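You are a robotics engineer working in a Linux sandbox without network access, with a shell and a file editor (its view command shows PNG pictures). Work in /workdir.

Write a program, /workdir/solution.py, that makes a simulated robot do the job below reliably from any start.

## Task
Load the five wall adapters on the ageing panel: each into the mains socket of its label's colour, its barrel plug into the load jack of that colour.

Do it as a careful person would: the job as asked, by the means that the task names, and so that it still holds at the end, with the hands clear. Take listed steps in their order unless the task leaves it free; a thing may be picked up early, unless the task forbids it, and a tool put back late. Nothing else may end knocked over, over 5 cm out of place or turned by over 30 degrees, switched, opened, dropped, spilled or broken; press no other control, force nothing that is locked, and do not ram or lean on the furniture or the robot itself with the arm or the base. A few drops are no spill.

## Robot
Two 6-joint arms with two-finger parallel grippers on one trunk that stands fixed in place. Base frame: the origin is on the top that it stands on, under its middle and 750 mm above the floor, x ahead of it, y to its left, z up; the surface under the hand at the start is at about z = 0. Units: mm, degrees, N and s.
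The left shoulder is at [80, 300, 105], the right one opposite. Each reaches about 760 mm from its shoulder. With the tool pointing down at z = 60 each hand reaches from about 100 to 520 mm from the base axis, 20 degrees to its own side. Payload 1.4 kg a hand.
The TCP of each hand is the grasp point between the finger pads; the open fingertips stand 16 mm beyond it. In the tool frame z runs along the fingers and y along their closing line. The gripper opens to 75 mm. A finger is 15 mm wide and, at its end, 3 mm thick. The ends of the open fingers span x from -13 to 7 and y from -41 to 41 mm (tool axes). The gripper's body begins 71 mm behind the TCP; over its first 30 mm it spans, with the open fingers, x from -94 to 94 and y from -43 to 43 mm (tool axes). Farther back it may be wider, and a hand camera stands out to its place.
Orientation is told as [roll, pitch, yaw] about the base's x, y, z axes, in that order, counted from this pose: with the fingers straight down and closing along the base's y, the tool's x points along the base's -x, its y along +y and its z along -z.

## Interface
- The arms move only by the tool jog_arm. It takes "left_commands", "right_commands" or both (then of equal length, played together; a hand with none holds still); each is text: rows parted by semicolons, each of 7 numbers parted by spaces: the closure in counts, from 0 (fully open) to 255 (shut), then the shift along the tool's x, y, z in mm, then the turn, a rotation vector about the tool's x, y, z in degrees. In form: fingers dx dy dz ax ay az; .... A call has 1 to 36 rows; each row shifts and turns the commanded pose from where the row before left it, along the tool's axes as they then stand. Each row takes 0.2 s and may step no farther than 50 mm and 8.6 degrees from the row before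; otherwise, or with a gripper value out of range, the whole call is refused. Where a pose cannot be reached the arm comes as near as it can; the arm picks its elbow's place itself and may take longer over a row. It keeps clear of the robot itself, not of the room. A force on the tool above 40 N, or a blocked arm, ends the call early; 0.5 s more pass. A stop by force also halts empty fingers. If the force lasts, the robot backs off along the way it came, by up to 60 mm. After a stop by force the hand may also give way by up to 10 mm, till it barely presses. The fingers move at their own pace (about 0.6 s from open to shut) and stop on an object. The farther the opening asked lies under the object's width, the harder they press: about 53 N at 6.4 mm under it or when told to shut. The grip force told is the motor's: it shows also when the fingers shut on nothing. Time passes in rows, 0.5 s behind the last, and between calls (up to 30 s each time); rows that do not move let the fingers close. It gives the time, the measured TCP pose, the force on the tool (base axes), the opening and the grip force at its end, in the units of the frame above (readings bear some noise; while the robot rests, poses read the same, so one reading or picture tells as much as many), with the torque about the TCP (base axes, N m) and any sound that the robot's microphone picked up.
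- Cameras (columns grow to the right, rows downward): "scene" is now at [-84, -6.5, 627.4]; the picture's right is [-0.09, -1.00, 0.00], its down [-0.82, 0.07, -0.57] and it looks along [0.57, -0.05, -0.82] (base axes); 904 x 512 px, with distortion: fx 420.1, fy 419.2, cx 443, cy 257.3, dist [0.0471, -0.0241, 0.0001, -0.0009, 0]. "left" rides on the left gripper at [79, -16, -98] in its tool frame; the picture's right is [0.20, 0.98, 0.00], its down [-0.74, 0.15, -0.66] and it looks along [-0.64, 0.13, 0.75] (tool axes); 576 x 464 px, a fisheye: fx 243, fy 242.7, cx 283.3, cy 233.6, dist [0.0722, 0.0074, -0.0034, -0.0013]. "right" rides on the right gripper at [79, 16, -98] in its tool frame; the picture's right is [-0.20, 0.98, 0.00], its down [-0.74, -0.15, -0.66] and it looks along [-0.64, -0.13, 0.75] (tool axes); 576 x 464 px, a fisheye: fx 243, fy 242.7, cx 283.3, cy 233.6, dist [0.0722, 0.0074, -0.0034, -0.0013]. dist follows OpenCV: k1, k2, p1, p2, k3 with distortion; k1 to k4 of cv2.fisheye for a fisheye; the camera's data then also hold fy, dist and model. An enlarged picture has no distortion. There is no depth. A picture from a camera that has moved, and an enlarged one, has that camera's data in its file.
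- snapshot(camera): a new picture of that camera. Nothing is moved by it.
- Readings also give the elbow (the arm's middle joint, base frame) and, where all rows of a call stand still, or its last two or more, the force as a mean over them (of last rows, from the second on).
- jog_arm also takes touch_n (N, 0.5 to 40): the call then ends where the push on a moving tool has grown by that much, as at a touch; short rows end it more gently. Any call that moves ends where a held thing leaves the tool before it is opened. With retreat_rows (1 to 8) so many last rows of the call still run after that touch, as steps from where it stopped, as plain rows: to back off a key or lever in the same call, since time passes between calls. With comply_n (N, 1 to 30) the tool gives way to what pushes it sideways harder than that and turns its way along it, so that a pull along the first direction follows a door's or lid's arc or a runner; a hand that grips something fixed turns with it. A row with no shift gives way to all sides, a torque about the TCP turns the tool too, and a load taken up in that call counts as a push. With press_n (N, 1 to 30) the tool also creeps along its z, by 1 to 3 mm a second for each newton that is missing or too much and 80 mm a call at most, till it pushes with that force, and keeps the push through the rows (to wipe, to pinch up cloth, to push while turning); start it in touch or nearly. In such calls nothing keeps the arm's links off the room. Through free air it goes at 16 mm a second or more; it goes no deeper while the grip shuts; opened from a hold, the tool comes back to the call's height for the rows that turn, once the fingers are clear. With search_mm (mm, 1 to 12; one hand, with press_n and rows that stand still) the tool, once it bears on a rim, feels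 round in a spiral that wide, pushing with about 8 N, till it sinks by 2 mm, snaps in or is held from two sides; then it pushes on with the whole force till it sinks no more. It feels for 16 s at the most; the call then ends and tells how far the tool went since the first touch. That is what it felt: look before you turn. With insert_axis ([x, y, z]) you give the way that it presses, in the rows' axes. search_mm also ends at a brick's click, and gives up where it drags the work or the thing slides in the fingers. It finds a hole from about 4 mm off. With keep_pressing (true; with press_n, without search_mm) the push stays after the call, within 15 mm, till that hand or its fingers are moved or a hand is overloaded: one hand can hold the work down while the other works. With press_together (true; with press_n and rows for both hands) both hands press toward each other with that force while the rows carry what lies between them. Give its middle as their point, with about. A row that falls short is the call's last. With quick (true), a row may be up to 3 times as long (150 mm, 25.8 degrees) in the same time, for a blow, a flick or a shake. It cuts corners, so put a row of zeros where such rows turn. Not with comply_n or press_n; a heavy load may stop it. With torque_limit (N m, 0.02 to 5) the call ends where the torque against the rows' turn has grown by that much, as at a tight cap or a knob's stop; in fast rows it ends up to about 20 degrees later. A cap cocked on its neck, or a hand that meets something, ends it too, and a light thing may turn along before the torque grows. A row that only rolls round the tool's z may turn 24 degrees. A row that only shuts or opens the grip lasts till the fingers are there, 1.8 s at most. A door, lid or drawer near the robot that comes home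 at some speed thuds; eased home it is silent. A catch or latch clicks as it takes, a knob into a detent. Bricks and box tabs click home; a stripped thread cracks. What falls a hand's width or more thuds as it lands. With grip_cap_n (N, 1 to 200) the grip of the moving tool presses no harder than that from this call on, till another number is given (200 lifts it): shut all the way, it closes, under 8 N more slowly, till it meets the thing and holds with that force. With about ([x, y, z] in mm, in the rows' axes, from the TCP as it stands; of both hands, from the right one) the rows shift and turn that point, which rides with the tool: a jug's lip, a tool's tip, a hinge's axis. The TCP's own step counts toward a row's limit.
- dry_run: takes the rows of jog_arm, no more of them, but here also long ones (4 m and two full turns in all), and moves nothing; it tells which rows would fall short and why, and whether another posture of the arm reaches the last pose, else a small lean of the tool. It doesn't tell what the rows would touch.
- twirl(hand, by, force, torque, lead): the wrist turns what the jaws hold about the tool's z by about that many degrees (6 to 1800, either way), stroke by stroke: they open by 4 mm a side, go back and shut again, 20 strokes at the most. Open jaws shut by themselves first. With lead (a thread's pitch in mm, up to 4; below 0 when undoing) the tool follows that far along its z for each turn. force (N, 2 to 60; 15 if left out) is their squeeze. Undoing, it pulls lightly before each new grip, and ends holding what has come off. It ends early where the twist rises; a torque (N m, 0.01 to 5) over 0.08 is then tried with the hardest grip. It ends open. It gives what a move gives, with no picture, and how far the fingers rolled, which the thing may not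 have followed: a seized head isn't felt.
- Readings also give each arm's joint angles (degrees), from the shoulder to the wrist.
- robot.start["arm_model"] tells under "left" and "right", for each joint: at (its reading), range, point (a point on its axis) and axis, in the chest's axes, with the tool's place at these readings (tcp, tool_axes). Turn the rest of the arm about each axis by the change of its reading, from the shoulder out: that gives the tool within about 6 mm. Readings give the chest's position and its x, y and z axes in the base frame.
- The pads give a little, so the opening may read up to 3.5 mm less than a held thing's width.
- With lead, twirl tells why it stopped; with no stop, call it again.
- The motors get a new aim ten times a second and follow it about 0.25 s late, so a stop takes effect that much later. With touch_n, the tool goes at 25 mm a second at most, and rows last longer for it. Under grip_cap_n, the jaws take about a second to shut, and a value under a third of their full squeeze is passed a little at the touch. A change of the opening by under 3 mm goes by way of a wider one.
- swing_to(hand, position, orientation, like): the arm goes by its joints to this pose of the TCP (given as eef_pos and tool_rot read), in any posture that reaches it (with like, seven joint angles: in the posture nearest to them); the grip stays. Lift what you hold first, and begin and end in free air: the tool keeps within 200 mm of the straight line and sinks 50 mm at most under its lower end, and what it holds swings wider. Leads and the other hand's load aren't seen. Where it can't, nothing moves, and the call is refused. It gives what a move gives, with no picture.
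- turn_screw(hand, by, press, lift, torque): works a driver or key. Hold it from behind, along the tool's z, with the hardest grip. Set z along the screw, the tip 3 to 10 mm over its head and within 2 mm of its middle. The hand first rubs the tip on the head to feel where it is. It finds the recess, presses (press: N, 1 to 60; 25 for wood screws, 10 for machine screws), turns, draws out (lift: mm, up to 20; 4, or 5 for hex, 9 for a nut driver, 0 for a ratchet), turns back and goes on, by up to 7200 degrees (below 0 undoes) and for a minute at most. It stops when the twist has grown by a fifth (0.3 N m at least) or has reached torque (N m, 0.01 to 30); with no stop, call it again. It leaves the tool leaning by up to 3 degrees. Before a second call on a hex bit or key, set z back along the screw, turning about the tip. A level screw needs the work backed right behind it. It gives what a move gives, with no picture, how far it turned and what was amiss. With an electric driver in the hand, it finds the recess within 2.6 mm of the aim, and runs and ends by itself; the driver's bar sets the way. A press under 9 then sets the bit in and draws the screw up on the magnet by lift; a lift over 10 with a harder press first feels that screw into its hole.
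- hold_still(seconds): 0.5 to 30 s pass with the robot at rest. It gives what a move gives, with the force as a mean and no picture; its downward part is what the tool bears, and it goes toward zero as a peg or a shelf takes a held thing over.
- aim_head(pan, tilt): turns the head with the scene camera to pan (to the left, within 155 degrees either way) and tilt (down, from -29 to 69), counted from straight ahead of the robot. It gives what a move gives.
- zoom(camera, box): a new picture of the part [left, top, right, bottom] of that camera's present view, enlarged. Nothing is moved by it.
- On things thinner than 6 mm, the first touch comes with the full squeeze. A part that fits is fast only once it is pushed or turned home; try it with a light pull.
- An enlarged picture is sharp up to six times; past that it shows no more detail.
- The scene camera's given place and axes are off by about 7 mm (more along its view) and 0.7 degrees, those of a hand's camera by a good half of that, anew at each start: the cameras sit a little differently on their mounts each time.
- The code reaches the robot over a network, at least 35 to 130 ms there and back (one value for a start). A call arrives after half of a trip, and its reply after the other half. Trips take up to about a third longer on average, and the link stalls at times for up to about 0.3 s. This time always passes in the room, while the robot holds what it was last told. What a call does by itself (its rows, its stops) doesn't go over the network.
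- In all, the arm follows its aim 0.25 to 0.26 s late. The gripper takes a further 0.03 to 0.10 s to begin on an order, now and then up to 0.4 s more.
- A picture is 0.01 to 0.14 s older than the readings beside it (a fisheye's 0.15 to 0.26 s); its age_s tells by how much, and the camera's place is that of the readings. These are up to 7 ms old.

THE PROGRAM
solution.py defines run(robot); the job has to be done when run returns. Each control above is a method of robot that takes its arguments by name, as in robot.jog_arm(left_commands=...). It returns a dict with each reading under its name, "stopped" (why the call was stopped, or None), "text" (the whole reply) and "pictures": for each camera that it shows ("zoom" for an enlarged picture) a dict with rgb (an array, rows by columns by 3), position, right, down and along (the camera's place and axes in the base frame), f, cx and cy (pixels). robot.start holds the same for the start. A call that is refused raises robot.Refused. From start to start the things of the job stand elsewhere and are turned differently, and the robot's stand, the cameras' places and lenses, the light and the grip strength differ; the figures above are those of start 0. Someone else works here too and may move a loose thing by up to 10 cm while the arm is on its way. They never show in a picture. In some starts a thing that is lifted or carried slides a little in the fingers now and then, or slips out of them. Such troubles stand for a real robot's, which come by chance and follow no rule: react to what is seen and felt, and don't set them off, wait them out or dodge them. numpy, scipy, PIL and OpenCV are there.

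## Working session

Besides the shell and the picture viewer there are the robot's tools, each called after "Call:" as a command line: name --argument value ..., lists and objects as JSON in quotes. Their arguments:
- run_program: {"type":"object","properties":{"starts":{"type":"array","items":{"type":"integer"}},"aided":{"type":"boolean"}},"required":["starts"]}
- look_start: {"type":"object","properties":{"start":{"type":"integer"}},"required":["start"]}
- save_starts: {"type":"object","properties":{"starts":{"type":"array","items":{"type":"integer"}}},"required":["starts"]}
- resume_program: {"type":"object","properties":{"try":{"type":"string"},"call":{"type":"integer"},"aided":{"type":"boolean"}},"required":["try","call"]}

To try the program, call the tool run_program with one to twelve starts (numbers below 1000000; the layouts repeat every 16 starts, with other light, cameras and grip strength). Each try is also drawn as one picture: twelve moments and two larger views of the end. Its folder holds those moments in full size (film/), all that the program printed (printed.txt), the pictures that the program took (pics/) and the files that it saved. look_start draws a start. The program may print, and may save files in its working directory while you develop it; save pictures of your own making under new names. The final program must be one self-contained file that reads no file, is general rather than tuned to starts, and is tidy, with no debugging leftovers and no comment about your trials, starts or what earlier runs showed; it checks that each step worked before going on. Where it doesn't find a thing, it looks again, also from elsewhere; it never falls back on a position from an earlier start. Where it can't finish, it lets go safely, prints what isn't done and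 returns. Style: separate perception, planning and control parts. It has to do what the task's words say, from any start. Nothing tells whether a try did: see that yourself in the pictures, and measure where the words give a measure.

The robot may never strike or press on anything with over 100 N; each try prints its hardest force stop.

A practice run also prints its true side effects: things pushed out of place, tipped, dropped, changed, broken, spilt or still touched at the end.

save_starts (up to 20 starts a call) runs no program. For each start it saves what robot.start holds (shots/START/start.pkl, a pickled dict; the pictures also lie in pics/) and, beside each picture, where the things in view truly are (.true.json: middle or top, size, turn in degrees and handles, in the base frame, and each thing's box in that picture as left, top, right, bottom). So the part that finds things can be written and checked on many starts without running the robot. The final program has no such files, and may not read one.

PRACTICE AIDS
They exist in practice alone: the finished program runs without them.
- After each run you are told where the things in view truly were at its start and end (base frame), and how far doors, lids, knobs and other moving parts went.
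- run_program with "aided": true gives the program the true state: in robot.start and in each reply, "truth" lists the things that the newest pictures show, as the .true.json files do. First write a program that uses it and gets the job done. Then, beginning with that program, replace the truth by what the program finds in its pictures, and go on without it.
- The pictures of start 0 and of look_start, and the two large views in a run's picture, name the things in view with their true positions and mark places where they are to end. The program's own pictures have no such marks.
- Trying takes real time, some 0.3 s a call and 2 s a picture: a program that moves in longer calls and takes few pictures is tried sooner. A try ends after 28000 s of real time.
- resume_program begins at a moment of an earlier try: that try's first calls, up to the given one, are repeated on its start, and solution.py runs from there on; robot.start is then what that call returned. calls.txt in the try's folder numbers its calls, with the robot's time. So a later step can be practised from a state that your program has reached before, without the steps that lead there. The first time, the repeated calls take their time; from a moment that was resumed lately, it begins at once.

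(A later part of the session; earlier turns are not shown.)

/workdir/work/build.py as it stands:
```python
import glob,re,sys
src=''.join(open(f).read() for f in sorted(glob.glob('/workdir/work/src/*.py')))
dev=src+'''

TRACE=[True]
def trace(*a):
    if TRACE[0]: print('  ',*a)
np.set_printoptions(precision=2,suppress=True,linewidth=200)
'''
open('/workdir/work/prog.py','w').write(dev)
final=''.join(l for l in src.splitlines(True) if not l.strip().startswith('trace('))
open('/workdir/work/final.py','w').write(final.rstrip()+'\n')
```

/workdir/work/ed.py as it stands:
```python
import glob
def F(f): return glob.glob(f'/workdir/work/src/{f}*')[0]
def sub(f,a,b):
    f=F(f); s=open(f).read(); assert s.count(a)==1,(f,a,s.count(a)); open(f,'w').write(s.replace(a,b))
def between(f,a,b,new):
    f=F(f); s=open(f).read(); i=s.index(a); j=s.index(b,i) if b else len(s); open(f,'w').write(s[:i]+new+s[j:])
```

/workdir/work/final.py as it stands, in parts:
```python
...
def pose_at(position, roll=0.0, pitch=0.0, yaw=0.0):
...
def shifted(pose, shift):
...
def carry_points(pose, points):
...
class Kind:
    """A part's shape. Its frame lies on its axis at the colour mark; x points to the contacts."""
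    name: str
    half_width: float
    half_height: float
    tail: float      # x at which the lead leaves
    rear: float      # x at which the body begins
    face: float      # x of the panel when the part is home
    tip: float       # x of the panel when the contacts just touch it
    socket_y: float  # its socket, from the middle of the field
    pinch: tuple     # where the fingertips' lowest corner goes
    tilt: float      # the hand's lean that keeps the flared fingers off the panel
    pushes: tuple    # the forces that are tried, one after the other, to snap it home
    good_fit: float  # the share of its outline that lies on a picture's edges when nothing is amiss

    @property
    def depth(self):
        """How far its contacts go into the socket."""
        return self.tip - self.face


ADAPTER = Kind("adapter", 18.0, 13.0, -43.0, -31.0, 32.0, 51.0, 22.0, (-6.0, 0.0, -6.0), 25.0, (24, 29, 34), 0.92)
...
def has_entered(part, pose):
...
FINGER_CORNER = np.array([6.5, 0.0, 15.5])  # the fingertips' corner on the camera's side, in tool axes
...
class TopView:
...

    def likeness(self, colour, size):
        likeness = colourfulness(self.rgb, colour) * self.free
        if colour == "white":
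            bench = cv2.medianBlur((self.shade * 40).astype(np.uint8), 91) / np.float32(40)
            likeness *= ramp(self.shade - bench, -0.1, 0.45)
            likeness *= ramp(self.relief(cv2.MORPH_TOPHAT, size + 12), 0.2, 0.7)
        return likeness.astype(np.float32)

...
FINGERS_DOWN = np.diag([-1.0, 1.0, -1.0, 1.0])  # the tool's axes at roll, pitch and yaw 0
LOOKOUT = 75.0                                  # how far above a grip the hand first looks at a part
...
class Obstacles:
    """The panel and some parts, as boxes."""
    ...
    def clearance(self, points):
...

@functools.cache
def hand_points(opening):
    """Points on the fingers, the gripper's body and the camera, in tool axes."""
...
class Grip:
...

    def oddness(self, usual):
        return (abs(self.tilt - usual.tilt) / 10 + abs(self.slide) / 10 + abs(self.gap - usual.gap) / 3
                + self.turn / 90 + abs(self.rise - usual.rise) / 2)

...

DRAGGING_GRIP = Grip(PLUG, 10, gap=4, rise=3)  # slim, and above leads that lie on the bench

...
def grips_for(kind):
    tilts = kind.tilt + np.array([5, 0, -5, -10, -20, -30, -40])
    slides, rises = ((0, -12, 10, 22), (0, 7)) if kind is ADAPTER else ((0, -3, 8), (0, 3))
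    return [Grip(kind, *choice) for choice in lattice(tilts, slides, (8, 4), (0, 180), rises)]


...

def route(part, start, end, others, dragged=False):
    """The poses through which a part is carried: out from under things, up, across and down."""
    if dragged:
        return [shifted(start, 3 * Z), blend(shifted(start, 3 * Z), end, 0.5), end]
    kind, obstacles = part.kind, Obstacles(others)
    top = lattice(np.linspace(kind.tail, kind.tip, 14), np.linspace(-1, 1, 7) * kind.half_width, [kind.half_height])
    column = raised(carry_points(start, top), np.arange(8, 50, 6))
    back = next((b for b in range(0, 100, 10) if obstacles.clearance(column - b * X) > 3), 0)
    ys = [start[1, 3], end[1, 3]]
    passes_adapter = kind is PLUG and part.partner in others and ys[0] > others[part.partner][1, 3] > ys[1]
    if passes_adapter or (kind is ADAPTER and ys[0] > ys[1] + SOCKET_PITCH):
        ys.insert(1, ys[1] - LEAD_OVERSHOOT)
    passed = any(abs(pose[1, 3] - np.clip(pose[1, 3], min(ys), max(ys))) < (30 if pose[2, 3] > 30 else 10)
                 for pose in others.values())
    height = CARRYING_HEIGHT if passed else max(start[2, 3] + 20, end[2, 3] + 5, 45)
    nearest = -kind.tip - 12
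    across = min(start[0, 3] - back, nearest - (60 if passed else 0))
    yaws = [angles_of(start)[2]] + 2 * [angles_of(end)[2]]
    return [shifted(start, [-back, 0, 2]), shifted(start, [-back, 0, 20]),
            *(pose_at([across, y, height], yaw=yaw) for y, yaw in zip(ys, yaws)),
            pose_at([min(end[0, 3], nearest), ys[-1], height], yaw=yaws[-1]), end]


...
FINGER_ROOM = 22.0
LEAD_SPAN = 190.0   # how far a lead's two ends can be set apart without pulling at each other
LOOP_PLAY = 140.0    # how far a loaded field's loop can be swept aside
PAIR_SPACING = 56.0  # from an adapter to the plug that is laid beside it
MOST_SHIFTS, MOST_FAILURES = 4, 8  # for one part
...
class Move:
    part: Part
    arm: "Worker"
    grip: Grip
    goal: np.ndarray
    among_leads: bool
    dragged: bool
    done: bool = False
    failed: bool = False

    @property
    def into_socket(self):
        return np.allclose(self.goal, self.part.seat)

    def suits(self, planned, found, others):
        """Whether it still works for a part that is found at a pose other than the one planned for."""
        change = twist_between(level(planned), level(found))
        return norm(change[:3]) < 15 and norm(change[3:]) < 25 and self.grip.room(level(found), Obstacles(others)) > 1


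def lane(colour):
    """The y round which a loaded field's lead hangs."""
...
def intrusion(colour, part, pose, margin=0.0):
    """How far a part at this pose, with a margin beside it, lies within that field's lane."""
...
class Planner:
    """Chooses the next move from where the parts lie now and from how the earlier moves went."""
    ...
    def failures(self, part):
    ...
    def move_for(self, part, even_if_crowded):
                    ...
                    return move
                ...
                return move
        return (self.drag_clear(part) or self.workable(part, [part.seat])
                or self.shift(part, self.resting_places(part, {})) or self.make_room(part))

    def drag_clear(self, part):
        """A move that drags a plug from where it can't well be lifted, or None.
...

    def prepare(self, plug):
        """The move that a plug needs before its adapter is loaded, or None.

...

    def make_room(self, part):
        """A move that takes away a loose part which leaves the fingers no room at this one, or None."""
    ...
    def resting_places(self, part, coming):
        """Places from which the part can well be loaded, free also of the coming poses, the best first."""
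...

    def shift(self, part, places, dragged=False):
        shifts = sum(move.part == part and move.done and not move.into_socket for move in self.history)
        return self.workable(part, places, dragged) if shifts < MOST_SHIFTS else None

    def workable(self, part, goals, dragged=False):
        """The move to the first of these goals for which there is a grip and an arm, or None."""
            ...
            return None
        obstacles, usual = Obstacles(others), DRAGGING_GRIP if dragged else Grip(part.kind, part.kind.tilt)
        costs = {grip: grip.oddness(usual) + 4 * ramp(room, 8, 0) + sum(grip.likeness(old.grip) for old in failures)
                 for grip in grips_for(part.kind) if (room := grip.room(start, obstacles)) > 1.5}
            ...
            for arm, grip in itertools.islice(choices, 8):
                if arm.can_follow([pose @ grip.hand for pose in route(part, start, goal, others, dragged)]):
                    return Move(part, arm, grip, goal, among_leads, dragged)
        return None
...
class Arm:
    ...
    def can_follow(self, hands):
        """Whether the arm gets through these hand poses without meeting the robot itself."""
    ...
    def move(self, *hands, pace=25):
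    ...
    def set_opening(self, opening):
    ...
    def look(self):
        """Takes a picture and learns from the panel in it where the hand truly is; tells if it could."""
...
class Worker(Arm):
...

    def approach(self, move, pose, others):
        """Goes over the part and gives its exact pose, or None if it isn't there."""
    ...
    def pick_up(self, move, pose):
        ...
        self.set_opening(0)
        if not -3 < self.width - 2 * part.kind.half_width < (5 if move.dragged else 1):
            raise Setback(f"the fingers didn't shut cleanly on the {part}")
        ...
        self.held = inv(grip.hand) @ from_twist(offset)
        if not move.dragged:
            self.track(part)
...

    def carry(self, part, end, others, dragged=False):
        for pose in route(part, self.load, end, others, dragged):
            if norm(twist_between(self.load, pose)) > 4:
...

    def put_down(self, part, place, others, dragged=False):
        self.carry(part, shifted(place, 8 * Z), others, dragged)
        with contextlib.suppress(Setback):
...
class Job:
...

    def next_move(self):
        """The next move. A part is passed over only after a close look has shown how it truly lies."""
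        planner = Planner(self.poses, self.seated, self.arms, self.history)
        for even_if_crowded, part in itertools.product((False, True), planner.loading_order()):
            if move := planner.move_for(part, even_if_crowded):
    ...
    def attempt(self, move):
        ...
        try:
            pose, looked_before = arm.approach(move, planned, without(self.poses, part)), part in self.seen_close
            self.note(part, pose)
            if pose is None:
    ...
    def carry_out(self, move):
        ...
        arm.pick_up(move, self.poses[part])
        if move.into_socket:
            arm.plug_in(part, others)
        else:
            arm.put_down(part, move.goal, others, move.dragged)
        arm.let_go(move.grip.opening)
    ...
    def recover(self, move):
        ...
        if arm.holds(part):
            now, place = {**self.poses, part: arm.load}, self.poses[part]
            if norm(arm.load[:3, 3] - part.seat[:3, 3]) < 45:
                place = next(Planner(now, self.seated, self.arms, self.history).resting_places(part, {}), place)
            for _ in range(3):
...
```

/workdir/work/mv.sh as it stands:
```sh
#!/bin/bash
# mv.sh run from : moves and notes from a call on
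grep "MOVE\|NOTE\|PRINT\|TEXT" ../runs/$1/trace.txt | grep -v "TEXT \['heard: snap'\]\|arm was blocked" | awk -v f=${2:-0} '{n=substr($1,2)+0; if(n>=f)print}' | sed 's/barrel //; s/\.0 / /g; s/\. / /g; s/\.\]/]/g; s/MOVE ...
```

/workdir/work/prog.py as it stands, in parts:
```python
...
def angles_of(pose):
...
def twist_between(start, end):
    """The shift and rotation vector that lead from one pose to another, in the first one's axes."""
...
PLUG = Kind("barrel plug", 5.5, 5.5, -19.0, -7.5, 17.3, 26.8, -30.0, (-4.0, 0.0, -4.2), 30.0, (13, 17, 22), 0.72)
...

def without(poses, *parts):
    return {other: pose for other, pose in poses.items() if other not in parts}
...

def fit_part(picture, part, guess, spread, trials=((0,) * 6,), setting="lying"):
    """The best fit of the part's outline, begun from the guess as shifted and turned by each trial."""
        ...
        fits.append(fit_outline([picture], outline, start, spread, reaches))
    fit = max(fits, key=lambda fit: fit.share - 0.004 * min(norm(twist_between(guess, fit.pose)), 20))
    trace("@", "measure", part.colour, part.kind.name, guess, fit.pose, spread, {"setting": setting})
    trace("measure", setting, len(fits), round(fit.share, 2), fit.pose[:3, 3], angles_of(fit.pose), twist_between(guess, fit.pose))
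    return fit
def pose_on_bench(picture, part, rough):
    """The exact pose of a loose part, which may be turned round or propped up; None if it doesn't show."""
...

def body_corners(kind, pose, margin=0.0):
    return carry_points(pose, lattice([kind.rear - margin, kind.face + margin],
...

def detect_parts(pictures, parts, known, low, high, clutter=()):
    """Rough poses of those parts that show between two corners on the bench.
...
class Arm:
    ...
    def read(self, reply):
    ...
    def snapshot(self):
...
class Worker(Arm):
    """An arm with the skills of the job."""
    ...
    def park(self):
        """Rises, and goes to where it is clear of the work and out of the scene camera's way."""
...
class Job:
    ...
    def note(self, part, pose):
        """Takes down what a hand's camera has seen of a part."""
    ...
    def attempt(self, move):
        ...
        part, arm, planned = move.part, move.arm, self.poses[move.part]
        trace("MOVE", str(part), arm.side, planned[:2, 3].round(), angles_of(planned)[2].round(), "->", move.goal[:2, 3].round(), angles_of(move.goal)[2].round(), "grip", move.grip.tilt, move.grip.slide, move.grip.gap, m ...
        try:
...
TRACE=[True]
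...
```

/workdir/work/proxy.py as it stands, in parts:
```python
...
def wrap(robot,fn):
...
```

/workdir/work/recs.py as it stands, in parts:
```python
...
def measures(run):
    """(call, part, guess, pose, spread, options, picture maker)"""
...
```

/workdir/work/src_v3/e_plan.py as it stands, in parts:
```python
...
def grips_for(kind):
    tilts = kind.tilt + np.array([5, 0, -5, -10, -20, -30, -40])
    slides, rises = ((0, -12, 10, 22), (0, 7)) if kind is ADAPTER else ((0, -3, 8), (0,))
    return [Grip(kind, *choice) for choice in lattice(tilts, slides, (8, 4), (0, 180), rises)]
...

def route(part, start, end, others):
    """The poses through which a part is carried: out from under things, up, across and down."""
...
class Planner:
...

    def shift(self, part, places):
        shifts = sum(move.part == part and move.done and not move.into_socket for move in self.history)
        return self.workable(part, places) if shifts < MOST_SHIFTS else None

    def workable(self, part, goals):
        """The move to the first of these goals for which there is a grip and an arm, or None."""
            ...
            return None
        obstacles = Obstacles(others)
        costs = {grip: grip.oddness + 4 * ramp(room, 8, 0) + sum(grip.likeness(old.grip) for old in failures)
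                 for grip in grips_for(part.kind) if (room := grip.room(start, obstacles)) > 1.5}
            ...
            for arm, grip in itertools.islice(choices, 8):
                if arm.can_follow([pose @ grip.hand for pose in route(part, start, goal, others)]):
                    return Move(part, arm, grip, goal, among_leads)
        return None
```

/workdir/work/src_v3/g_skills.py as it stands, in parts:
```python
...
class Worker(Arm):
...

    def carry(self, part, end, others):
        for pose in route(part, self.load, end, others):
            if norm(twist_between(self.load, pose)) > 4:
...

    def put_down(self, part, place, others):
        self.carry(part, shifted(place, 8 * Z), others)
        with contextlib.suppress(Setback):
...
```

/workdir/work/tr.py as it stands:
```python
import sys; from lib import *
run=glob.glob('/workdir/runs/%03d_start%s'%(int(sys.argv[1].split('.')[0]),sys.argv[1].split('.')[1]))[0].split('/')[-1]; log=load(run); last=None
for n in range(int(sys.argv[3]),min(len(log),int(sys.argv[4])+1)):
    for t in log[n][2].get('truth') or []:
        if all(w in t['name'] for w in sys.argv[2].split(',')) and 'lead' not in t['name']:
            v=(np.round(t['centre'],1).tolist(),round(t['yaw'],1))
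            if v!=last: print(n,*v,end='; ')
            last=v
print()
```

```bash
cd /workdir/work && N=40 ./mv.sh 019_start43 282; python3 tr.py 19.43 blue,plug 200 280; cat sm.py; python3 sm.py 19.43:213,223,229,235,250,260,271
```

```text
[286] not there
[286] search white adapter [-91 155]
[325] found (([-32, -205, 42]), ([-0, -0, -0]))
[331] blue plug right [-142 -148] -30 -> [-17 -144] 0 grip 25 -3 8 0 0 * 
[350]  fingers don't get round the blue plug.
[357] blue plug right [-145 -147] 138 -> [-17 -144] 0 grip 20 -3 8 0 3 * 
[361] elsewhere [-144 -145 6] [42 -0 -40]
[367] blue plug right [-145 -145] -41 -> [-17 -144] 0 grip 25 0 8 0 0 * 
[387] TEXT ['right hand out of reach, approached as far as the arm can: row 3 (row 3: joint 6 at its end (1 is
[387]  right arm was held up: out of reach.
[397] blue plug right [-144 -148] 138 -> [-120 -144] -20 grip 10 8 4 0 3 * DRAG
[401] elsewhere [-145 -147 5] [21 -2 -41]
[408] blue plug right [-145 -148] -42 -> [-120 -144] -20 grip 10 8 4 0 3 * DRAG
[438] blue plug right [-127 -152] 132 -> [-17 -144] 0 grip 20 -3 4 0 3 * 
[442] elsewhere [-124 -149 5 ] [8 -0 -24]
[448] blue plug right [-125 -149] -25 -> [-17 -144] 0 grip 35 -3 4 0 0 * 
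[566]  blue plug hasn't stayed home.
[573] blue plug right [-20 -144] 1 -> [-17 -144] 0 grip 30 0 8 0 0 * 
[666]  blue plug doesn't go into its socket.
[671] TEXT ['heard: pop']
[684] search blue plug [-127 -144 ]
[690] found (([-125, -143, 4]), ([11, -1 , -52]))
[691] PRINT Not plugged in: blue plug.
200 [299.0, -93.0, 7.0] -110.0; 201 [298.0, -92.0, 7.0] -129.0; 202 [298.0, -96.0, 11.0] -145.0; 203 [293.0, -101.0, 8.0] -105.0; 228 [293.0, -99.0, 7.0] -118.0; 231 [292.0, -98.0, 8.0] -129.0; 234 [291.0, -95.0, 8.0] -139.0; 237 [286.0, -100.0, 8.0] -121.0; 
# sm.py 14.9:566,569 ... : the recorded fits
from recs import *; import sys
ims=[];lab=[]
for a in sys.argv[1:]:
    r,cs=a.split(':'); run='%03d_start%s'%(int(r.split('.')[0]),r.split('.')[1]); M={m[0]:m for m in measures(run)}
    for c in map(int,cs.split(',')):
        n,part,g,pose,sp,op,pic=M[max(k for k in M if k<=c)]; p=pic(); s='held' if op.get('held') else op.get('setting','lying')
        ims.append(draw(p,pose,[(part_outline(part,(inv(pose)@p.pose)[:3,3],s)[:,0],(255,0,255))],half=48 if part.kind is ADAPTER else 24,size=310)); lab.append(f'{r} {n}')
show(ims,lab,min(6,len(ims)))
```

View /workdir/work/a.png

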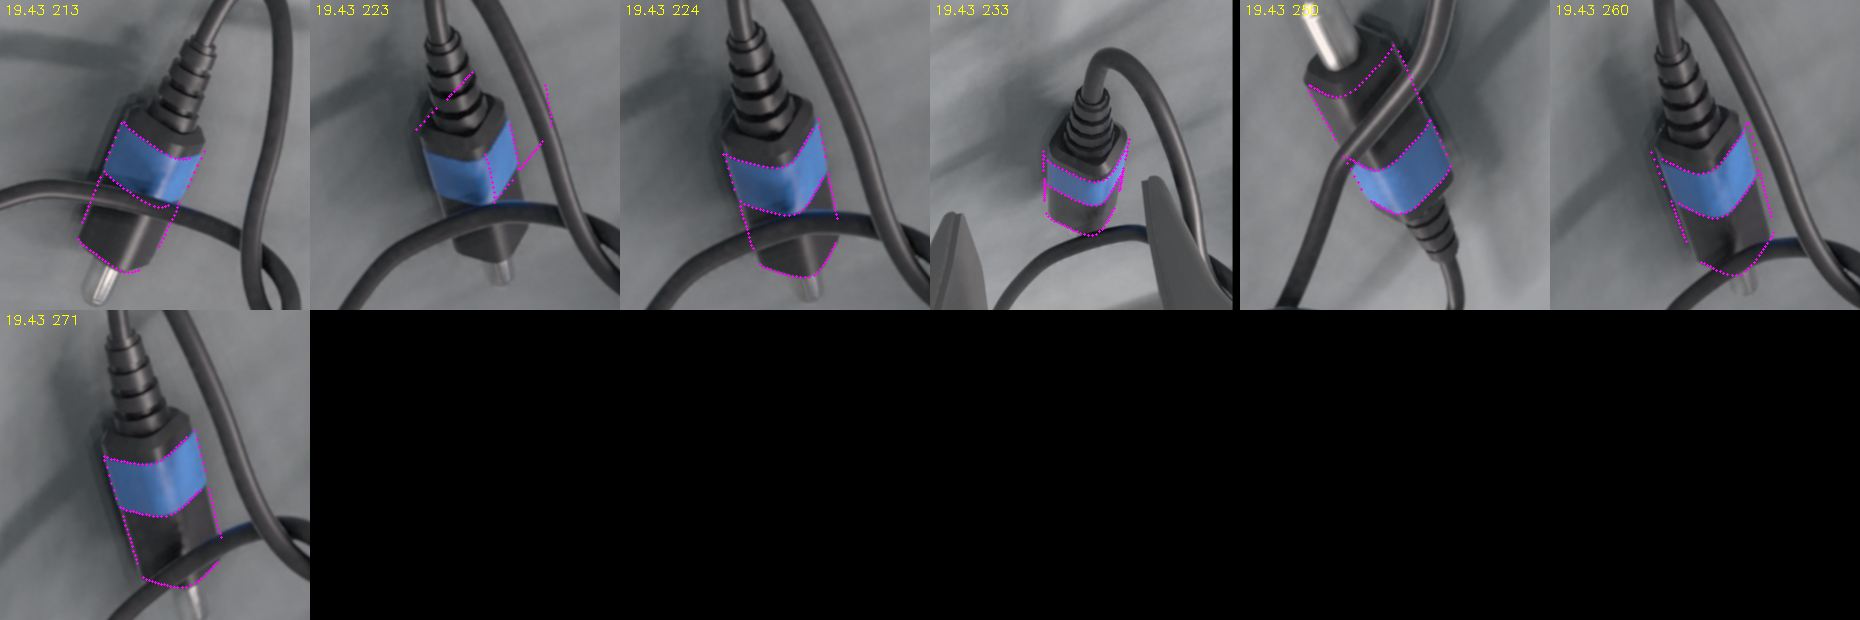

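```bash
cd /workdir/work && awk '{n=substr($1,2)+0; if(n>=448&&n<=600)print}' ../runs/019_start43/trace.txt | grep "GAP\|TEXT\|width\|miss\|tip\|in socket" | cut -c1-90 | awk 'NR<22||NR>44'; python3 tr.py 19.43 blue,plug 470 500;  python3 tr.py 19.43 blue,plug 555 600; python3 shows.py 5 380 19.43:466,482,485,566,590
```

```text
[459] miss [-1.11 0.03 -1.13 -0.34 -0.25 0.55]
[462] miss [2.07 0.19 0.36 0.19 -0.21 6.51]
[463] width 9.7
[475] tip [-3.65 -2.01 -2.57 -0.46 1.07 -0.19]
[478] tip [-0.33 -1.32 -1.78 -0.29 0.34 0.01]
[481] tip [-0.81 -1.25 -1.17 -0.15 0.3 -0.07]
[484] tip [0.26 -0.4 0.15 -0.02 0.05 -0.04]
[487] GAP 6.79
[490] GAP 3.06 13 False [-3.06 0.05 0.67 -0.21 0.29 0.64]
[493] GAP 2.69 17 False [-2.69 0.17 0.62 -0.09 0.25 0.46]
[496] GAP 2.8 22 False [-2.8 0.2 0.62 -0.05 0.3 0.34]
[503] GAP 2.85 13 False [-2.85 0.65 0.25 0.07 -0.69 -0.16]
[506] GAP 2.42 17 False [-2.42 -0.12 0.26 -0.13 -0.37 0.26]
[509] GAP 2.54 22 False [-2.54 -0.04 0.46 -0.2 -0.25 0.3 ]
[516] GAP 3.06 13 False [-3.06 1.13 -0.13 0.06 -1.36 -0.18]
[519] GAP 2.38 17 False [-2.38 -0.21 -0.01 -0.43 -0.8 0.19]
[522] GAP 2.31 22 False [-2.31 -0.2 0.09 -0.34 -0.7 0.15]
[529] GAP 2.57 13 False [-2.57 1.02 -0.29 -0.3 -1.58 -0.32]
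[532] GAP 2.46 17 False [-2.46 -0.17 0.27 -0.24 -0.48 0.2 ]
[535] GAP 2.41 22 False [-2.41 -0.21 0.37 -0.38 -0.26 0.18]
[542] GAP 2.57 13 False [-2.57 0.5 -0.27 -0.1 -1.53 -0.16]
470 [385.0, -97.0, 42.0] -90.0; 473 [395.0, -96.0, 39.0] -90.0; 476 [399.0, -96.0, 39.0] -90.0; 479 [398.0, -96.0, 40.0] -90.0; 482 [400.0, -96.0, 41.0] -90.0; 485 [406.0, -94.0, 42.0] -90.0; 488 [410.0, -94.0, 42.0] -89.0; 491 [410.0, -94.0, 42.0] -90.0; 497 [409.0, -94.0, 42.0] -90.0; 
555 [410.0, -94.0, 41.0] -91.0; 556 [410.0, -94.0, 42.0] -90.0; 563 [410.0, -94.0, 41.0] -90.0; 564 [410.0, -94.0, 41.0] -89.0; 586 [410.0, -94.0, 41.0] -90.0; 589 [410.0, -94.0, 41.0] -89.0; 592 [410.0, -94.0, 41.0] -90.0; 598 [409.0, -94.0, 41.0] -91.0; 
```

View /workdir/work/a.png

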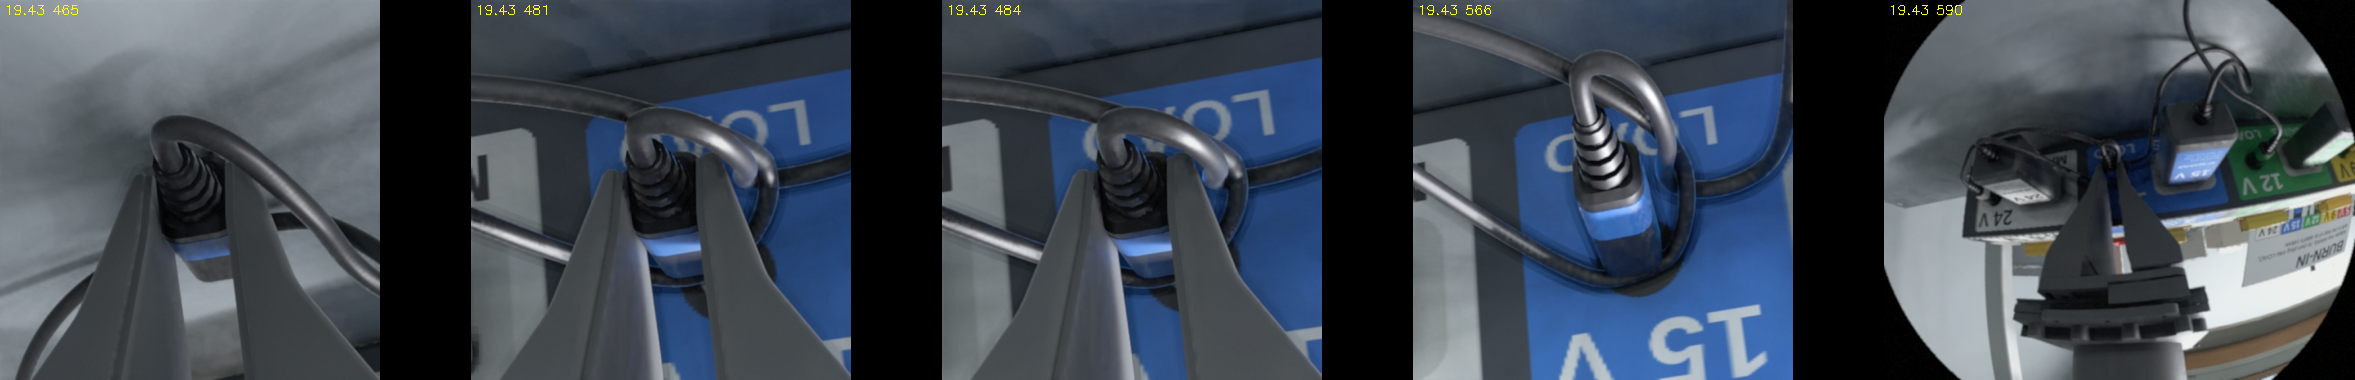

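```bash
cd /workdir/work && python3 - <<'E'
from ed import *
sub('c_','''    fit = max(fits, key=lambda fit: fit.share - 0.004 * min(norm(twist_between(guess, fit.pose)), 20))
''','''    fit = max(fits, key=lambda fit: fit.share - 0.004 * min(norm(twist_between(guess, fit.pose)), 20)
              - 0.015 * (setting == "lying") * height_in_air(part.kind, fit.pose))
''')
sub('c_','''def fit_part(''','''def height_in_air(kind, pose):
    return max(0.0, body_corners(kind, pose)[:, 2].min())


def fit_part(''')
s=open(F('c_')).read(); i=s.index('def body_corners'); j=s.index('def detect_parts'); blk=s[i:j]
sub('c_',blk,'')
sub('a_','def without(',blk+'def without(')
E
python3 build.py; cat > dev_solution.py <<'E'
import sys; sys.path.insert(0,'/workdir/work')
import proxy,prog,shutil
def run(robot):
    shutil.copy('/workdir/work/prog.py','prog_used.py')
    if robot.start['time']>1:
        init=prog.Worker.__init__; ready=prog.Job.get_ready
        def parked(s,*a): init(s,*a); s.park()
        def seeded(s):
            ready(s); T=s.robot.snapshot(camera='scene')['truth']
            for p in prog.PARTS:
                t=[t for t in T if p.colour in t['name'] and p.kind.name in t['name'] and 'lead' not in t['name']]
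                if t and t[0]['centre'][2]>38 and t[0]['centre'][0]>395: s.note(p,p.seat)
        prog.Worker.__init__=parked; prog.Job.get_ready=seeded
    proxy.wrap(robot,prog.run)
E
cp dev_solution.py ../solution.py; python3 - <<'E'
from recs import *; import time
prog.TRACE[0]=False
for run,a,b in (('016_start6',868,912),('019_start43',200,460)):
  for n,part,g,pose,sp,op,pic in measures(run):
    if a<=n<=b and sp[2]==1 and sp[0]==4 and part.kind is PLUG:
        t=time.time(); q=pose_on_bench(pic(),part,g); print(n,None if q is None else (*q[:3,3].round().tolist(),*angles_of(q).round().tolist()),end='; ')
E
```

```text
871 (-189.0, -169.0, 10.0, 36.0, 19.0, 11.0); 884 (-192.0, -169.0, 17.0, 40.0, 20.0, 11.0); 885 (-188.0, -169.0, 12.0, -54.0, 19.0, 11.0); 910 (-189.0, -170.0, 12.0, 30.0, 14.0, 10.0); 911 (-189.0, -170.0, 12.0, 30.0, 14.0, 10.0); 213 (-142.0, -149.0, 18.0, 27.0, 7.0, -14.0); 223 None; 224 (-135.0, -149.0, 9.0, 32.0, 1.0, -15.0); 250 (-140.0, -149.0, 9.0, 38.0, -1.0, -31.0); 260 (-151.0, -139.0, 21.0, -48.0, 5.0, -31.0); 271 (-142.0, -148.0, 8.0, 39.0, 2.0, -30.0); 335 (-142.0, -148.0, 8.0, 38.0, 1.0, -31.0); 361 (-145.0, -145.0, 6.0, 43.0, -0.0, -41.0); 371 (-143.0, -146.0, 6.0, 42.0, 0.0, -41.0); 401 (-145.0, -148.0, 5.0, 22.0, -2.0, -42.0); 412 (-144.0, -146.0, 8.0, 19.0, 2.0, -44.0); 442 (-125.0, -149.0, 6.0, 8.0, -1.0, -25.0); 452 None; 453 (-123.0, -150.0, 5.0, 10.0, -0.0, -24.0); 
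```

Call:
resume_program --try "016_start43" --call 668 --aided true

```text
start 43: the program ran to its end; ended at 1255 s after 445 calls; force stops 0; side effects: none; picture: runs/021_start43/film.png
truly, at the start (base frame, mm): red-label adapter lead middle [201.0, 189.0, 4.0]; red-label wall adapter middle [301.0, 196.0, 13.0], turned -106.0 degrees; red-ring barrel plug middle [295.0, 137.0, 6.0], turned -106.0 degrees; yellow-label adapter lead middle [234.0, 238.0, 4.0]; yellow-label wall adapter middle [298.0, 316.0, 13.0], turned -59.0 degrees; yellow-ring barrel plug middle [336.0, 272.0, 6.0], turned -59.0 degrees; green-label adapter lead middle [232.0, -137.0, 4.0]; green-label wall adapter middle [300.0, -63.0, 13.0], turned -63.0 degrees; green-ring barrel plug middle [336.0, -110.0, 6.0], turned -63.0 degrees; blue-label adapter lead middle [246.0, -190.0, 4.0]; blue-label wall adapter middle [346.0, -186.0, 13.0], turned -107.0 degrees; blue-ring barrel plug middle [339.0, -245.0, 6.0], turned -107.0 degrees; white-label adapter lead middle [238.0, 55.0, 4.0]; white-label wall adapter middle [335.0, 79.0, 13.0], turned -96.0 degrees; white-ring barrel plug middle [340.0, 20.0, 6.0], turned -96.0 degrees; burn-in chart middle [629.0, 241.0, 94.0], turned -94.0 degrees
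truly, at the end (base frame, mm): red-label adapter lead middle [338.0, 231.0, 33.0]; red-label wall adapter middle [397.0, 300.0, 42.0], turned -90.0 degrees; red-ring barrel plug middle [412.0, 248.0, 42.0], turned -90.0 degrees; yellow-label adapter lead middle [330.0, 192.0, 34.0]; yellow-label wall adapter middle [397.0, 186.0, 42.0], turned -90.0 degrees; yellow-ring barrel plug middle [412.0, 134.0, 42.0], turned 24.0 degrees; green-label adapter lead middle [327.0, 7.0, 20.0]; green-label wall adapter middle [398.0, 72.0, 42.0], turned -90.0 degrees; green-ring barrel plug middle [412.0, 20.0, 42.0], turned -90.0 degrees; blue-label adapter lead middle [342.0, -54.0, 24.0]; blue-label wall adapter middle [397.0, -42.0, 42.0], turned -90.0 degrees; blue-ring barrel plug middle [412.0, -94.0, 42.0], turned -90.0 degrees; white-label adapter lead middle [384.0, -136.0, 43.0]; white-label wall adapter middle [397.0, -156.0, 42.0], turned -90.0 degrees; white-ring barrel plug middle [411.0, -206.0, 42.0], turned -98.0 degrees; green terminal block middle [339.0, 543.0, 19.0], turned 0.0 degrees
Setback: the blue barrel plug has turned in the fingers.
Setback: the blue barrel plug has turned in the fingers.
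Setback: the blue barrel plug doesn't go into its socket.
All five adapters and their plugs are home.
real 1282s cpu 44s calls 443
```

```bash
cd /workdir/work; for r in $(ls ../runs | tail -1); do echo $r; ./mv.sh $r 0; done
```

```text
021_start43
[40] blue plug left [-159 -235] -110 -> [-120 -144] -20 grip 35 0 4 0 3 * DRAG
[75] blue plug right [-117 -156] 154 -> [-120 -144] -20 grip 0 0 8 0 0 * 
[79] elsewhere [-116 -154 5] [-1 0 -19]
[86] blue plug right [-117 -155] -20 -> [-17 -144] 0 grip 30 0 8 0 0 * 
[152]  blue plug has turned in the fingers.
[170] blue plug right [-107 -140] 4 -> [-17 -144] 0 grip 35 -3 8 0 0 * 
[199]  blue plug has turned in the fingers.
[217] blue plug right [-126 -149] -10 -> [-100 -144] -20 grip 10 8 4 0 3 * DRAG
[247] blue plug right [-102 -152] -2 -> [-17 -144] 0 grip 30 0 4 0 0 * 
[360]  blue plug doesn't go into its socket.
[380] blue plug right [-116 -150] -14 -> [-17 -144] 0 grip 25 -3 8 0 0 * 
[442] PRINT All five adapters and their plugs are home.
```

```bash
cd /workdir/work && python3 shows.py 5 340 21.43:58,66,t75@-180,90,104,125,t170@-180,t247@-180,t380@-180,t442@-180
```

```text
(no output)
```

View /workdir/work/a.png

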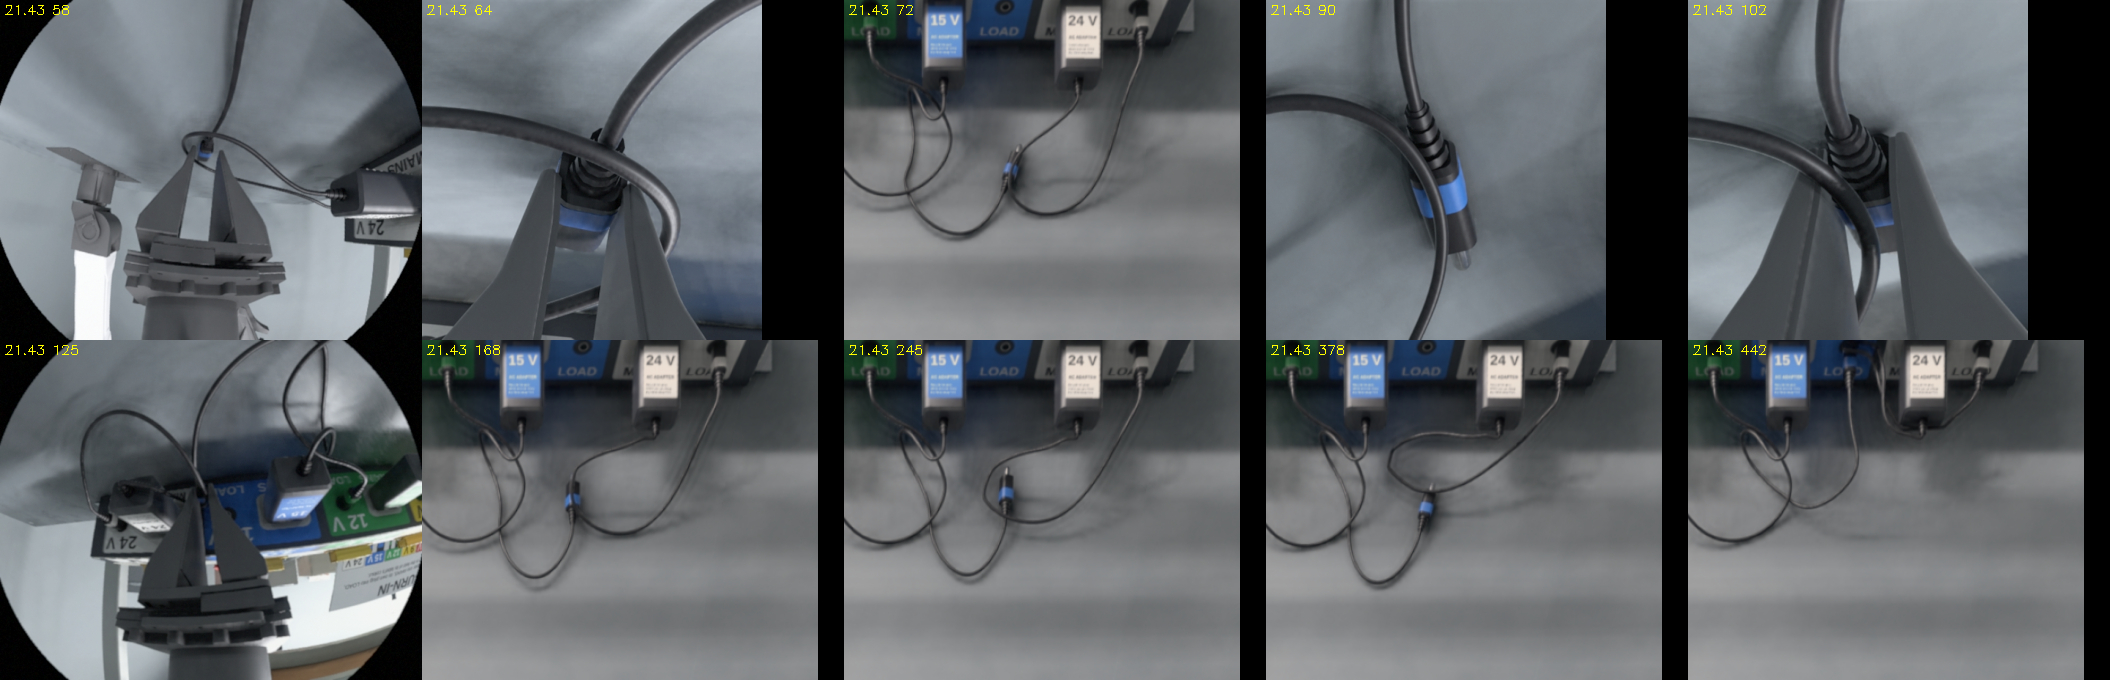

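```bash
cd /workdir/work && cp -r src src_v4 && python3 - <<'E'
from ed import *
between('e_','    def oddness','    def likeness','''    @property
    def oddness(self):
        return (abs(self.tilt - self.kind.tilt) / 10 + abs(self.slide) / 10 + (8 - self.gap) / 3
                + self.turn / 90 + self.rise / 3)

''')
sub('e_','((0, -3, 8), (0, 3))','((0, -3, 8), (0,))')
between('e_','DRAGGING_GRIP = ','@functools.cache\ndef grips_for','')
sub('e_','''def route(part, start, end, others, dragged=False):''','def route(part, start, end, others):')
between('e_','    if dragged:\n','    kind, obstacles = part.kind, Obstacles(others)','')
sub('e_','    dragged: bool\n','')
between('e_','LOOP_PLAY = ','PAIR_SPACING','')
between('e_','        return (self.drag_clear(part)','    def prepare','''        options = [lambda: self.workable(part, [part.seat]), lambda: self.shift(part, self.resting_places(part, {}))]
        last_moves = [move for move in self.history if move.part == part][-2:]
        if sum(move.failed and move.into_socket for move in last_moves) == 2:  # it may lie better elsewhere
            options.reverse()
        return options[0]() or options[1]() or self.make_room(part)

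    def strokes(self, part):
        """Arms and hand paths that brush other fields' loops off a plug, lest it be threaded through them."""
        pose, obstacles = self.poses[part], Obstacles(self.poses)
        margin = 2 * FINGER_ROOM if self.failures(part) else 5
        for colour in self.loaded - {part.colour}:
            if part.kind is PLUG and not has_entered(part, pose) and intrusion(colour, part, pose, margin):
                ys = lane(colour) + np.sign(lane(colour) - lane(part.colour)) * np.linspace(-65, 100, 12)
                paths = ([pose_at([x, y, 3], pitch=-15) @ FINGERS_DOWN @ pose_at(-FINGER_CORNER) for y in ys]
                         for x in (-125, -115, -105, -140))
                free = ([shifted(hands[0], LOOKOUT * Z), hands[0], hands[-1], shifted(hands[-1], LOOKOUT * Z)]
                        for hands in paths
                        if all(obstacles.clearance(carry_points(hand, hand_points(0))) > 3 for hand in hands))
                arms = self.arms if lane(colour) > 0 else self.arms[::-1]
                yield from itertools.islice(((arm, path) for path in free for arm in arms if arm.can_follow(path)), 1)

''')
sub('e_','def shift(self, part, places, dragged=False):','def shift(self, part, places):')
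sub('e_','self.workable(part, places, dragged)','self.workable(part, places)')
sub('e_','def workable(self, part, goals, dragged=False):','def workable(self, part, goals):')
sub('e_','''        obstacles, usual = Obstacles(others), DRAGGING_GRIP if dragged else Grip(part.kind, part.kind.tilt)
        costs = {grip: grip.oddness(usual) + 4''','''        obstacles = Obstacles(others)
        costs = {grip: grip.oddness + 4''')
sub('e_','''others, dragged)]):
                    return Move(part, arm, grip, goal, among_leads, dragged)''','''others)]):
                    return Move(part, arm, grip, goal, among_leads)''')
sub('g_','''    def carry(self, part, end, others, dragged=False):
        for pose in route(part, self.load, end, others, dragged):''','''    def carry(self, part, end, others):
        for pose in route(part, self.load, end, others):''')
sub('g_','''    def put_down(self, part, place, others, dragged=False):
        self.carry(part, shifted(place, 8 * Z), others, dragged)''','''    def put_down(self, part, place, others):
        self.carry(part, shifted(place, 8 * Z), others)''')
sub('g_','(5 if move.dragged else 1)','(1 if move.into_socket else 4)')
sub('g_','if not move.dragged:','if move.into_socket:')
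sub('g_','''    def approach(self''','''    def brush(self, path):
        self.set_opening(1)
        self.move(shifted(path[0], 20 * Z), path[0])
        self.look()
        self.move(*path[1:], pace=12)

    def approach(self''')
sub('h_',', others, move.dragged)',', others)')
sub('h_',', "DRAG" * move.dragged','')
sub('h_','''        try:
            pose, looked_before''','''        try:
            for brusher, path in list(self.planner().strokes(part)):
                trace("NOTE brush", path[1][:3, 3].round(), path[2][:3, 3].round())
                with contextlib.suppress(Setback):
                    brusher.brush(path)
                brusher.park()
            pose, looked_before''')
sub('h_','''        planner = Planner(self.poses, self.seated, self.arms, self.history)
''','''        planner = self.planner()
''')
sub('h_','''    def next_move(self):''','''    def planner(self):
        return Planner(self.poses, self.seated, self.arms, self.history)

    def next_move(self):''')
sub('h_','''            now, place = {**self.poses, part: arm.load}, self.poses[part]
''','''            place, self.poses[part] = self.poses[part], arm.load
''')
sub('h_','Planner(now, self.seated, self.arms, self.history)','self.planner()')
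E
python3 build.py
```

```text
(no output)
```

Call:
resume_program --try "016_start43" --call 668 --aided true

```text
start 43: the program ran to its end; ended at 963 s after 184 calls; force stops 0; side effects: none; picture: runs/022_start43/film.png
truly, at the start (base frame, mm): red-label adapter lead middle [201.0, 189.0, 4.0]; red-label wall adapter middle [301.0, 196.0, 13.0], turned -106.0 degrees; red-ring barrel plug middle [295.0, 137.0, 6.0], turned -106.0 degrees; yellow-label adapter lead middle [234.0, 238.0, 4.0]; yellow-label wall adapter middle [298.0, 316.0, 13.0], turned -59.0 degrees; yellow-ring barrel plug middle [336.0, 272.0, 6.0], turned -59.0 degrees; green-label adapter lead middle [232.0, -137.0, 4.0]; green-label wall adapter middle [300.0, -63.0, 13.0], turned -63.0 degrees; green-ring barrel plug middle [336.0, -110.0, 6.0], turned -63.0 degrees; blue-label adapter lead middle [246.0, -190.0, 4.0]; blue-label wall adapter middle [346.0, -186.0, 13.0], turned -107.0 degrees; blue-ring barrel plug middle [339.0, -245.0, 6.0], turned -107.0 degrees; white-label adapter lead middle [238.0, 55.0, 4.0]; white-label wall adapter middle [335.0, 79.0, 13.0], turned -96.0 degrees; white-ring barrel plug middle [340.0, 20.0, 6.0], turned -96.0 degrees; burn-in chart middle [629.0, 241.0, 94.0], turned -94.0 degrees
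truly, at the end (base frame, mm): red-label adapter lead middle [338.0, 231.0, 33.0]; red-label wall adapter middle [397.0, 300.0, 42.0], turned -90.0 degrees; red-ring barrel plug middle [412.0, 248.0, 42.0], turned -90.0 degrees; yellow-label adapter lead middle [330.0, 192.0, 34.0]; yellow-label wall adapter middle [397.0, 186.0, 42.0], turned -90.0 degrees; yellow-ring barrel plug middle [412.0, 134.0, 42.0], turned 24.0 degrees; green-label adapter lead middle [328.0, 6.0, 20.0]; green-label wall adapter middle [398.0, 72.0, 42.0], turned -90.0 degrees; green-ring barrel plug middle [412.0, 20.0, 42.0], turned -90.0 degrees; blue-label adapter lead middle [339.0, -53.0, 21.0]; blue-label wall adapter middle [397.0, -42.0, 42.0], turned -90.0 degrees; blue-ring barrel plug middle [412.0, -94.0, 42.0], turned -89.0 degrees; white-label adapter lead middle [317.0, -214.0, 20.0]; white-label wall adapter middle [397.0, -157.0, 42.0], turned -89.0 degrees; white-ring barrel plug middle [411.0, -208.0, 43.0], turned -90.0 degrees; green terminal block middle [339.0, 543.0, 19.0], turned 0.0 degrees
All five adapters and their plugs are home.
real 438s cpu 16s calls 182
```

```bash
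cd /workdir/work; for r in $(ls ../runs | tail -1); do echo $r; ./mv.sh $r 0; done; python3 shows.py 4 340 22.43:50,51,72,t999@-180
```

```text
022_start43
[43] blue plug left [-159 -235] -110 -> [-17 -144] 0 grip 35 0 8 0 0 *
[44] brush [-123 -167 20] [-123 -332 20]
[53] elsewhere [-146 -249 8] [-1 -1 -114]
[59] blue plug left [-147 -250] -114 -> [-17 -144] 0 grip 35 0 8 0 0 *
[181] PRINT All five adapters and their plugs are home.
```

View /workdir/work/a.png

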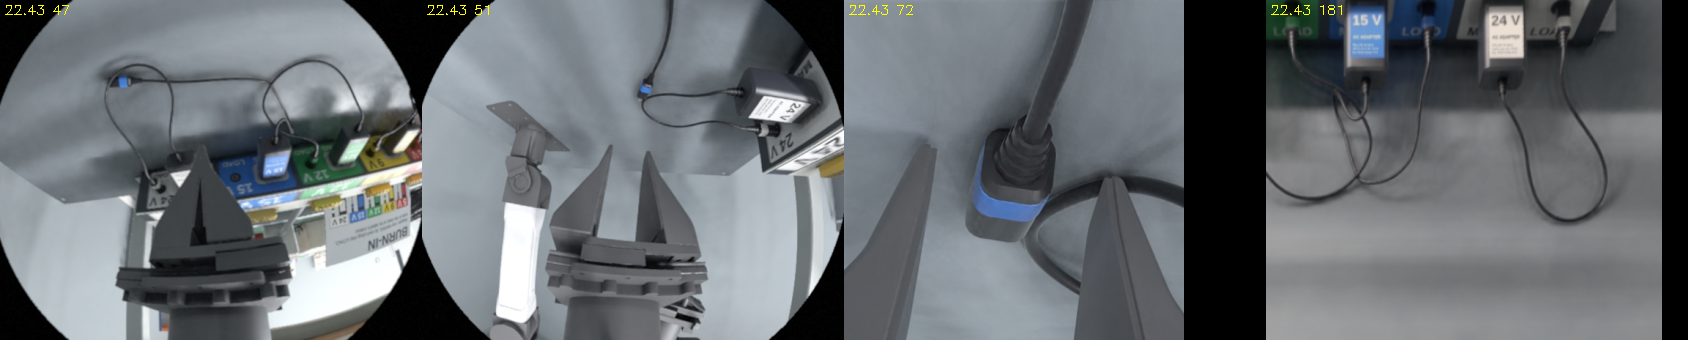

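```bash
cd /workdir/work && awk '{n=substr($1,2)+0; if(n>=59&&n<=178)print}' ../runs/022_start43/trace.txt | grep "GAP\|TEXT\|width\|miss\|tip\|in socket\|^\[[67].\] measure" | cut -c1-130 | head -60; python3 tr.py 22.43 blue,plug 70 178; python3 sm.py 22.43:76,86,90
```

```text
[63] measure lying 6 0.76 [-147.74 -250.16 7.95] [-1.05 -1.66 -113.32] [-2.74 0.84 2.45 -1.04 -1.67 0.66]
[69] measure lying 1 0.75 [-145.59 -251.09 8.01] [-0.56 -1.78 -113.45] [0. 2.33 0.1 0.48 -0.12 -0.13]
[69] miss [-0.7 -2.07 -0.7 -0.12 0.07 0.16]
[72] measure lying 1 0.73 [-145.4 -251.58 8.14] [0.2 -1.85 -113.7 ] [0.38 0.37 0.12 0.75 -0.07 -0.25]
[72] miss [-0.12 0.31 3.39 0.39 -0.2 0.25]
[75] measure lying 1 0.73 [-145.24 -250.73 8.12] [0.69 -1.76 -113.32] [-0.85 -0.19 0.01 0.5 0.1 0.38]
[75] miss [1.15 0.71 1.65 0.14 -0.2 -0.31]
[76] width 9.6
[78] measure held 1 1.0 [-145.24 -250.75 8.7 ] [0.15 -1.71 -113.73] [0.04 0.04 0.59 0.01 0.04 -0. ]
[88] tip [-2.12 -0.13 -5.01 0.35 0.5 -0.09]
[91] tip [0.21 2.05 -2.88 0.39 -0.06 0.25]
[94] tip [1.01 -1.02 1.44 -0.31 -0.51 0.02]
[97] tip [-0.42 -0.17 0.72 -0.03 -0.08 -0.08]
[100] GAP 6.15
[103] GAP 6.17 13 False [-6.17 -0.66 5.11 0.23 0.44 -0.79]
[106] GAP 6.16 17 False [-6.16 -0.82 5. 0.17 0.67 -0.77]
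[109] GAP 6.13 22 False [-6.13 -0.69 4.3 -0.06 0.67 -0.86]
[116] tip [-1.33 1.35 -3.67 0.31 0.44 0.04]
[119] tip [0.08 -0.69 -0.17 -0.06 -0.26 -0.14]
[122] GAP 6.08
[125] GAP 6.21 13 False [-6.21 -1.84 8.88 0.27 -0.02 -0.92]
[128] GAP 6.22 17 False [-6.22 -1.69 7.87 0.02 0.09 -0.95]
[131] GAP 6.19 22 False [-6.19 -1.69 7.26 -0.14 0.19 -0.87]
[138] tip [-1.57 -1.8 1.85 -0.12 0.04 -0.29]
[141] tip [-0.29 -1.24 1.55 -0.21 -0.09 -0.12]
[144] tip [-0.63 -0.66 -0.1 -0.13 -0. -0.12]
[147] GAP 6.17
[150] GAP 6.24 13 False [-6.24 0.35 7.83 0.52 0.37 -0.76]
[153] GAP 6.33 17 False [-6.33 0.31 5.23 0.3 0.46 -0.55]
[156] GAP 6.24 22 False [-6.24 0.26 4.94 0.07 0.84 -0.68]
[163] tip [-0.93 0.13 -2.63 0.15 0.41 -0. ]
[166] tip [0.19 0.3 1.1 -0.07 -0.04 0.15]
[169] GAP 3.57
[170] TEXT ['heard: snap']
[173] GAP -3.28 13 True [3.28 -0.2 -0.8 -0.66 -0.89 0.14]
[177] in socket blue barrel plug -0.6 0.83
70 [282.0, -198.0, 6.0] 157.0; 76 [283.0, -199.0, 6.0] 157.0; 79 [282.0, -197.0, 18.0] 157.0; 80 [282.0, -191.0, 82.0] 157.0; 81 [283.0, -92.0, 98.0] -90.0; 82 [386.0, -95.0, 101.0] -90.0; 83 [385.0, -94.0, 33.0] -90.0; 86 [394.0, -94.0, 38.0] -89.0; 89 [395.0, -92.0, 40.0] -89.0; 92 [396.0, -95.0, 44.0] -89.0; 95 [395.0, -94.0, 44.0] -89.0; 98 [402.0, -95.0, 48.0] -90.0; 107 [402.0, -95.0, 47.0] -90.0; 110 [393.0, -94.0, 39.0] -91.0; 111 [389.0, -90.0, 32.0] -91.0; 114 [394.0, -93.0, 39.0] -89.0; 117 [395.0, -95.0, 43.0] -90.0; 120 [402.0, -95.0, 48.0] -90.0; 123 [402.0, -96.0, 52.0] -90.0; 126 [402.0, -96.0, 51.0] -90.0; 129 [402.0, -96.0, 50.0] -90.0; 132 [395.0, -99.0, 47.0] -91.0; 133 [392.0, -95.0, 42.0] -91.0; 136 [393.0, -96.0, 48.0] -90.0; 139 [395.0, -95.0, 48.0] -89.0; 142 [394.0, -95.0, 46.0] -89.0; 145 [402.0, -94.0, 51.0] -90.0; 151 [402.0, -94.0, 48.0] -90.0; 157 [395.0, -94.0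, 43.0] -90.0; 158 [392.0, -91.0, 39.0] -90.0; 161 [394.0, -94.0, 37.0] -89.0; 164 [395.0, -94.0, 41.0] -89.0; 167 [405.0, -94.0, 42.0] -90.0; 170 [412.0, -94.0, 42.0] -89.0; 
```

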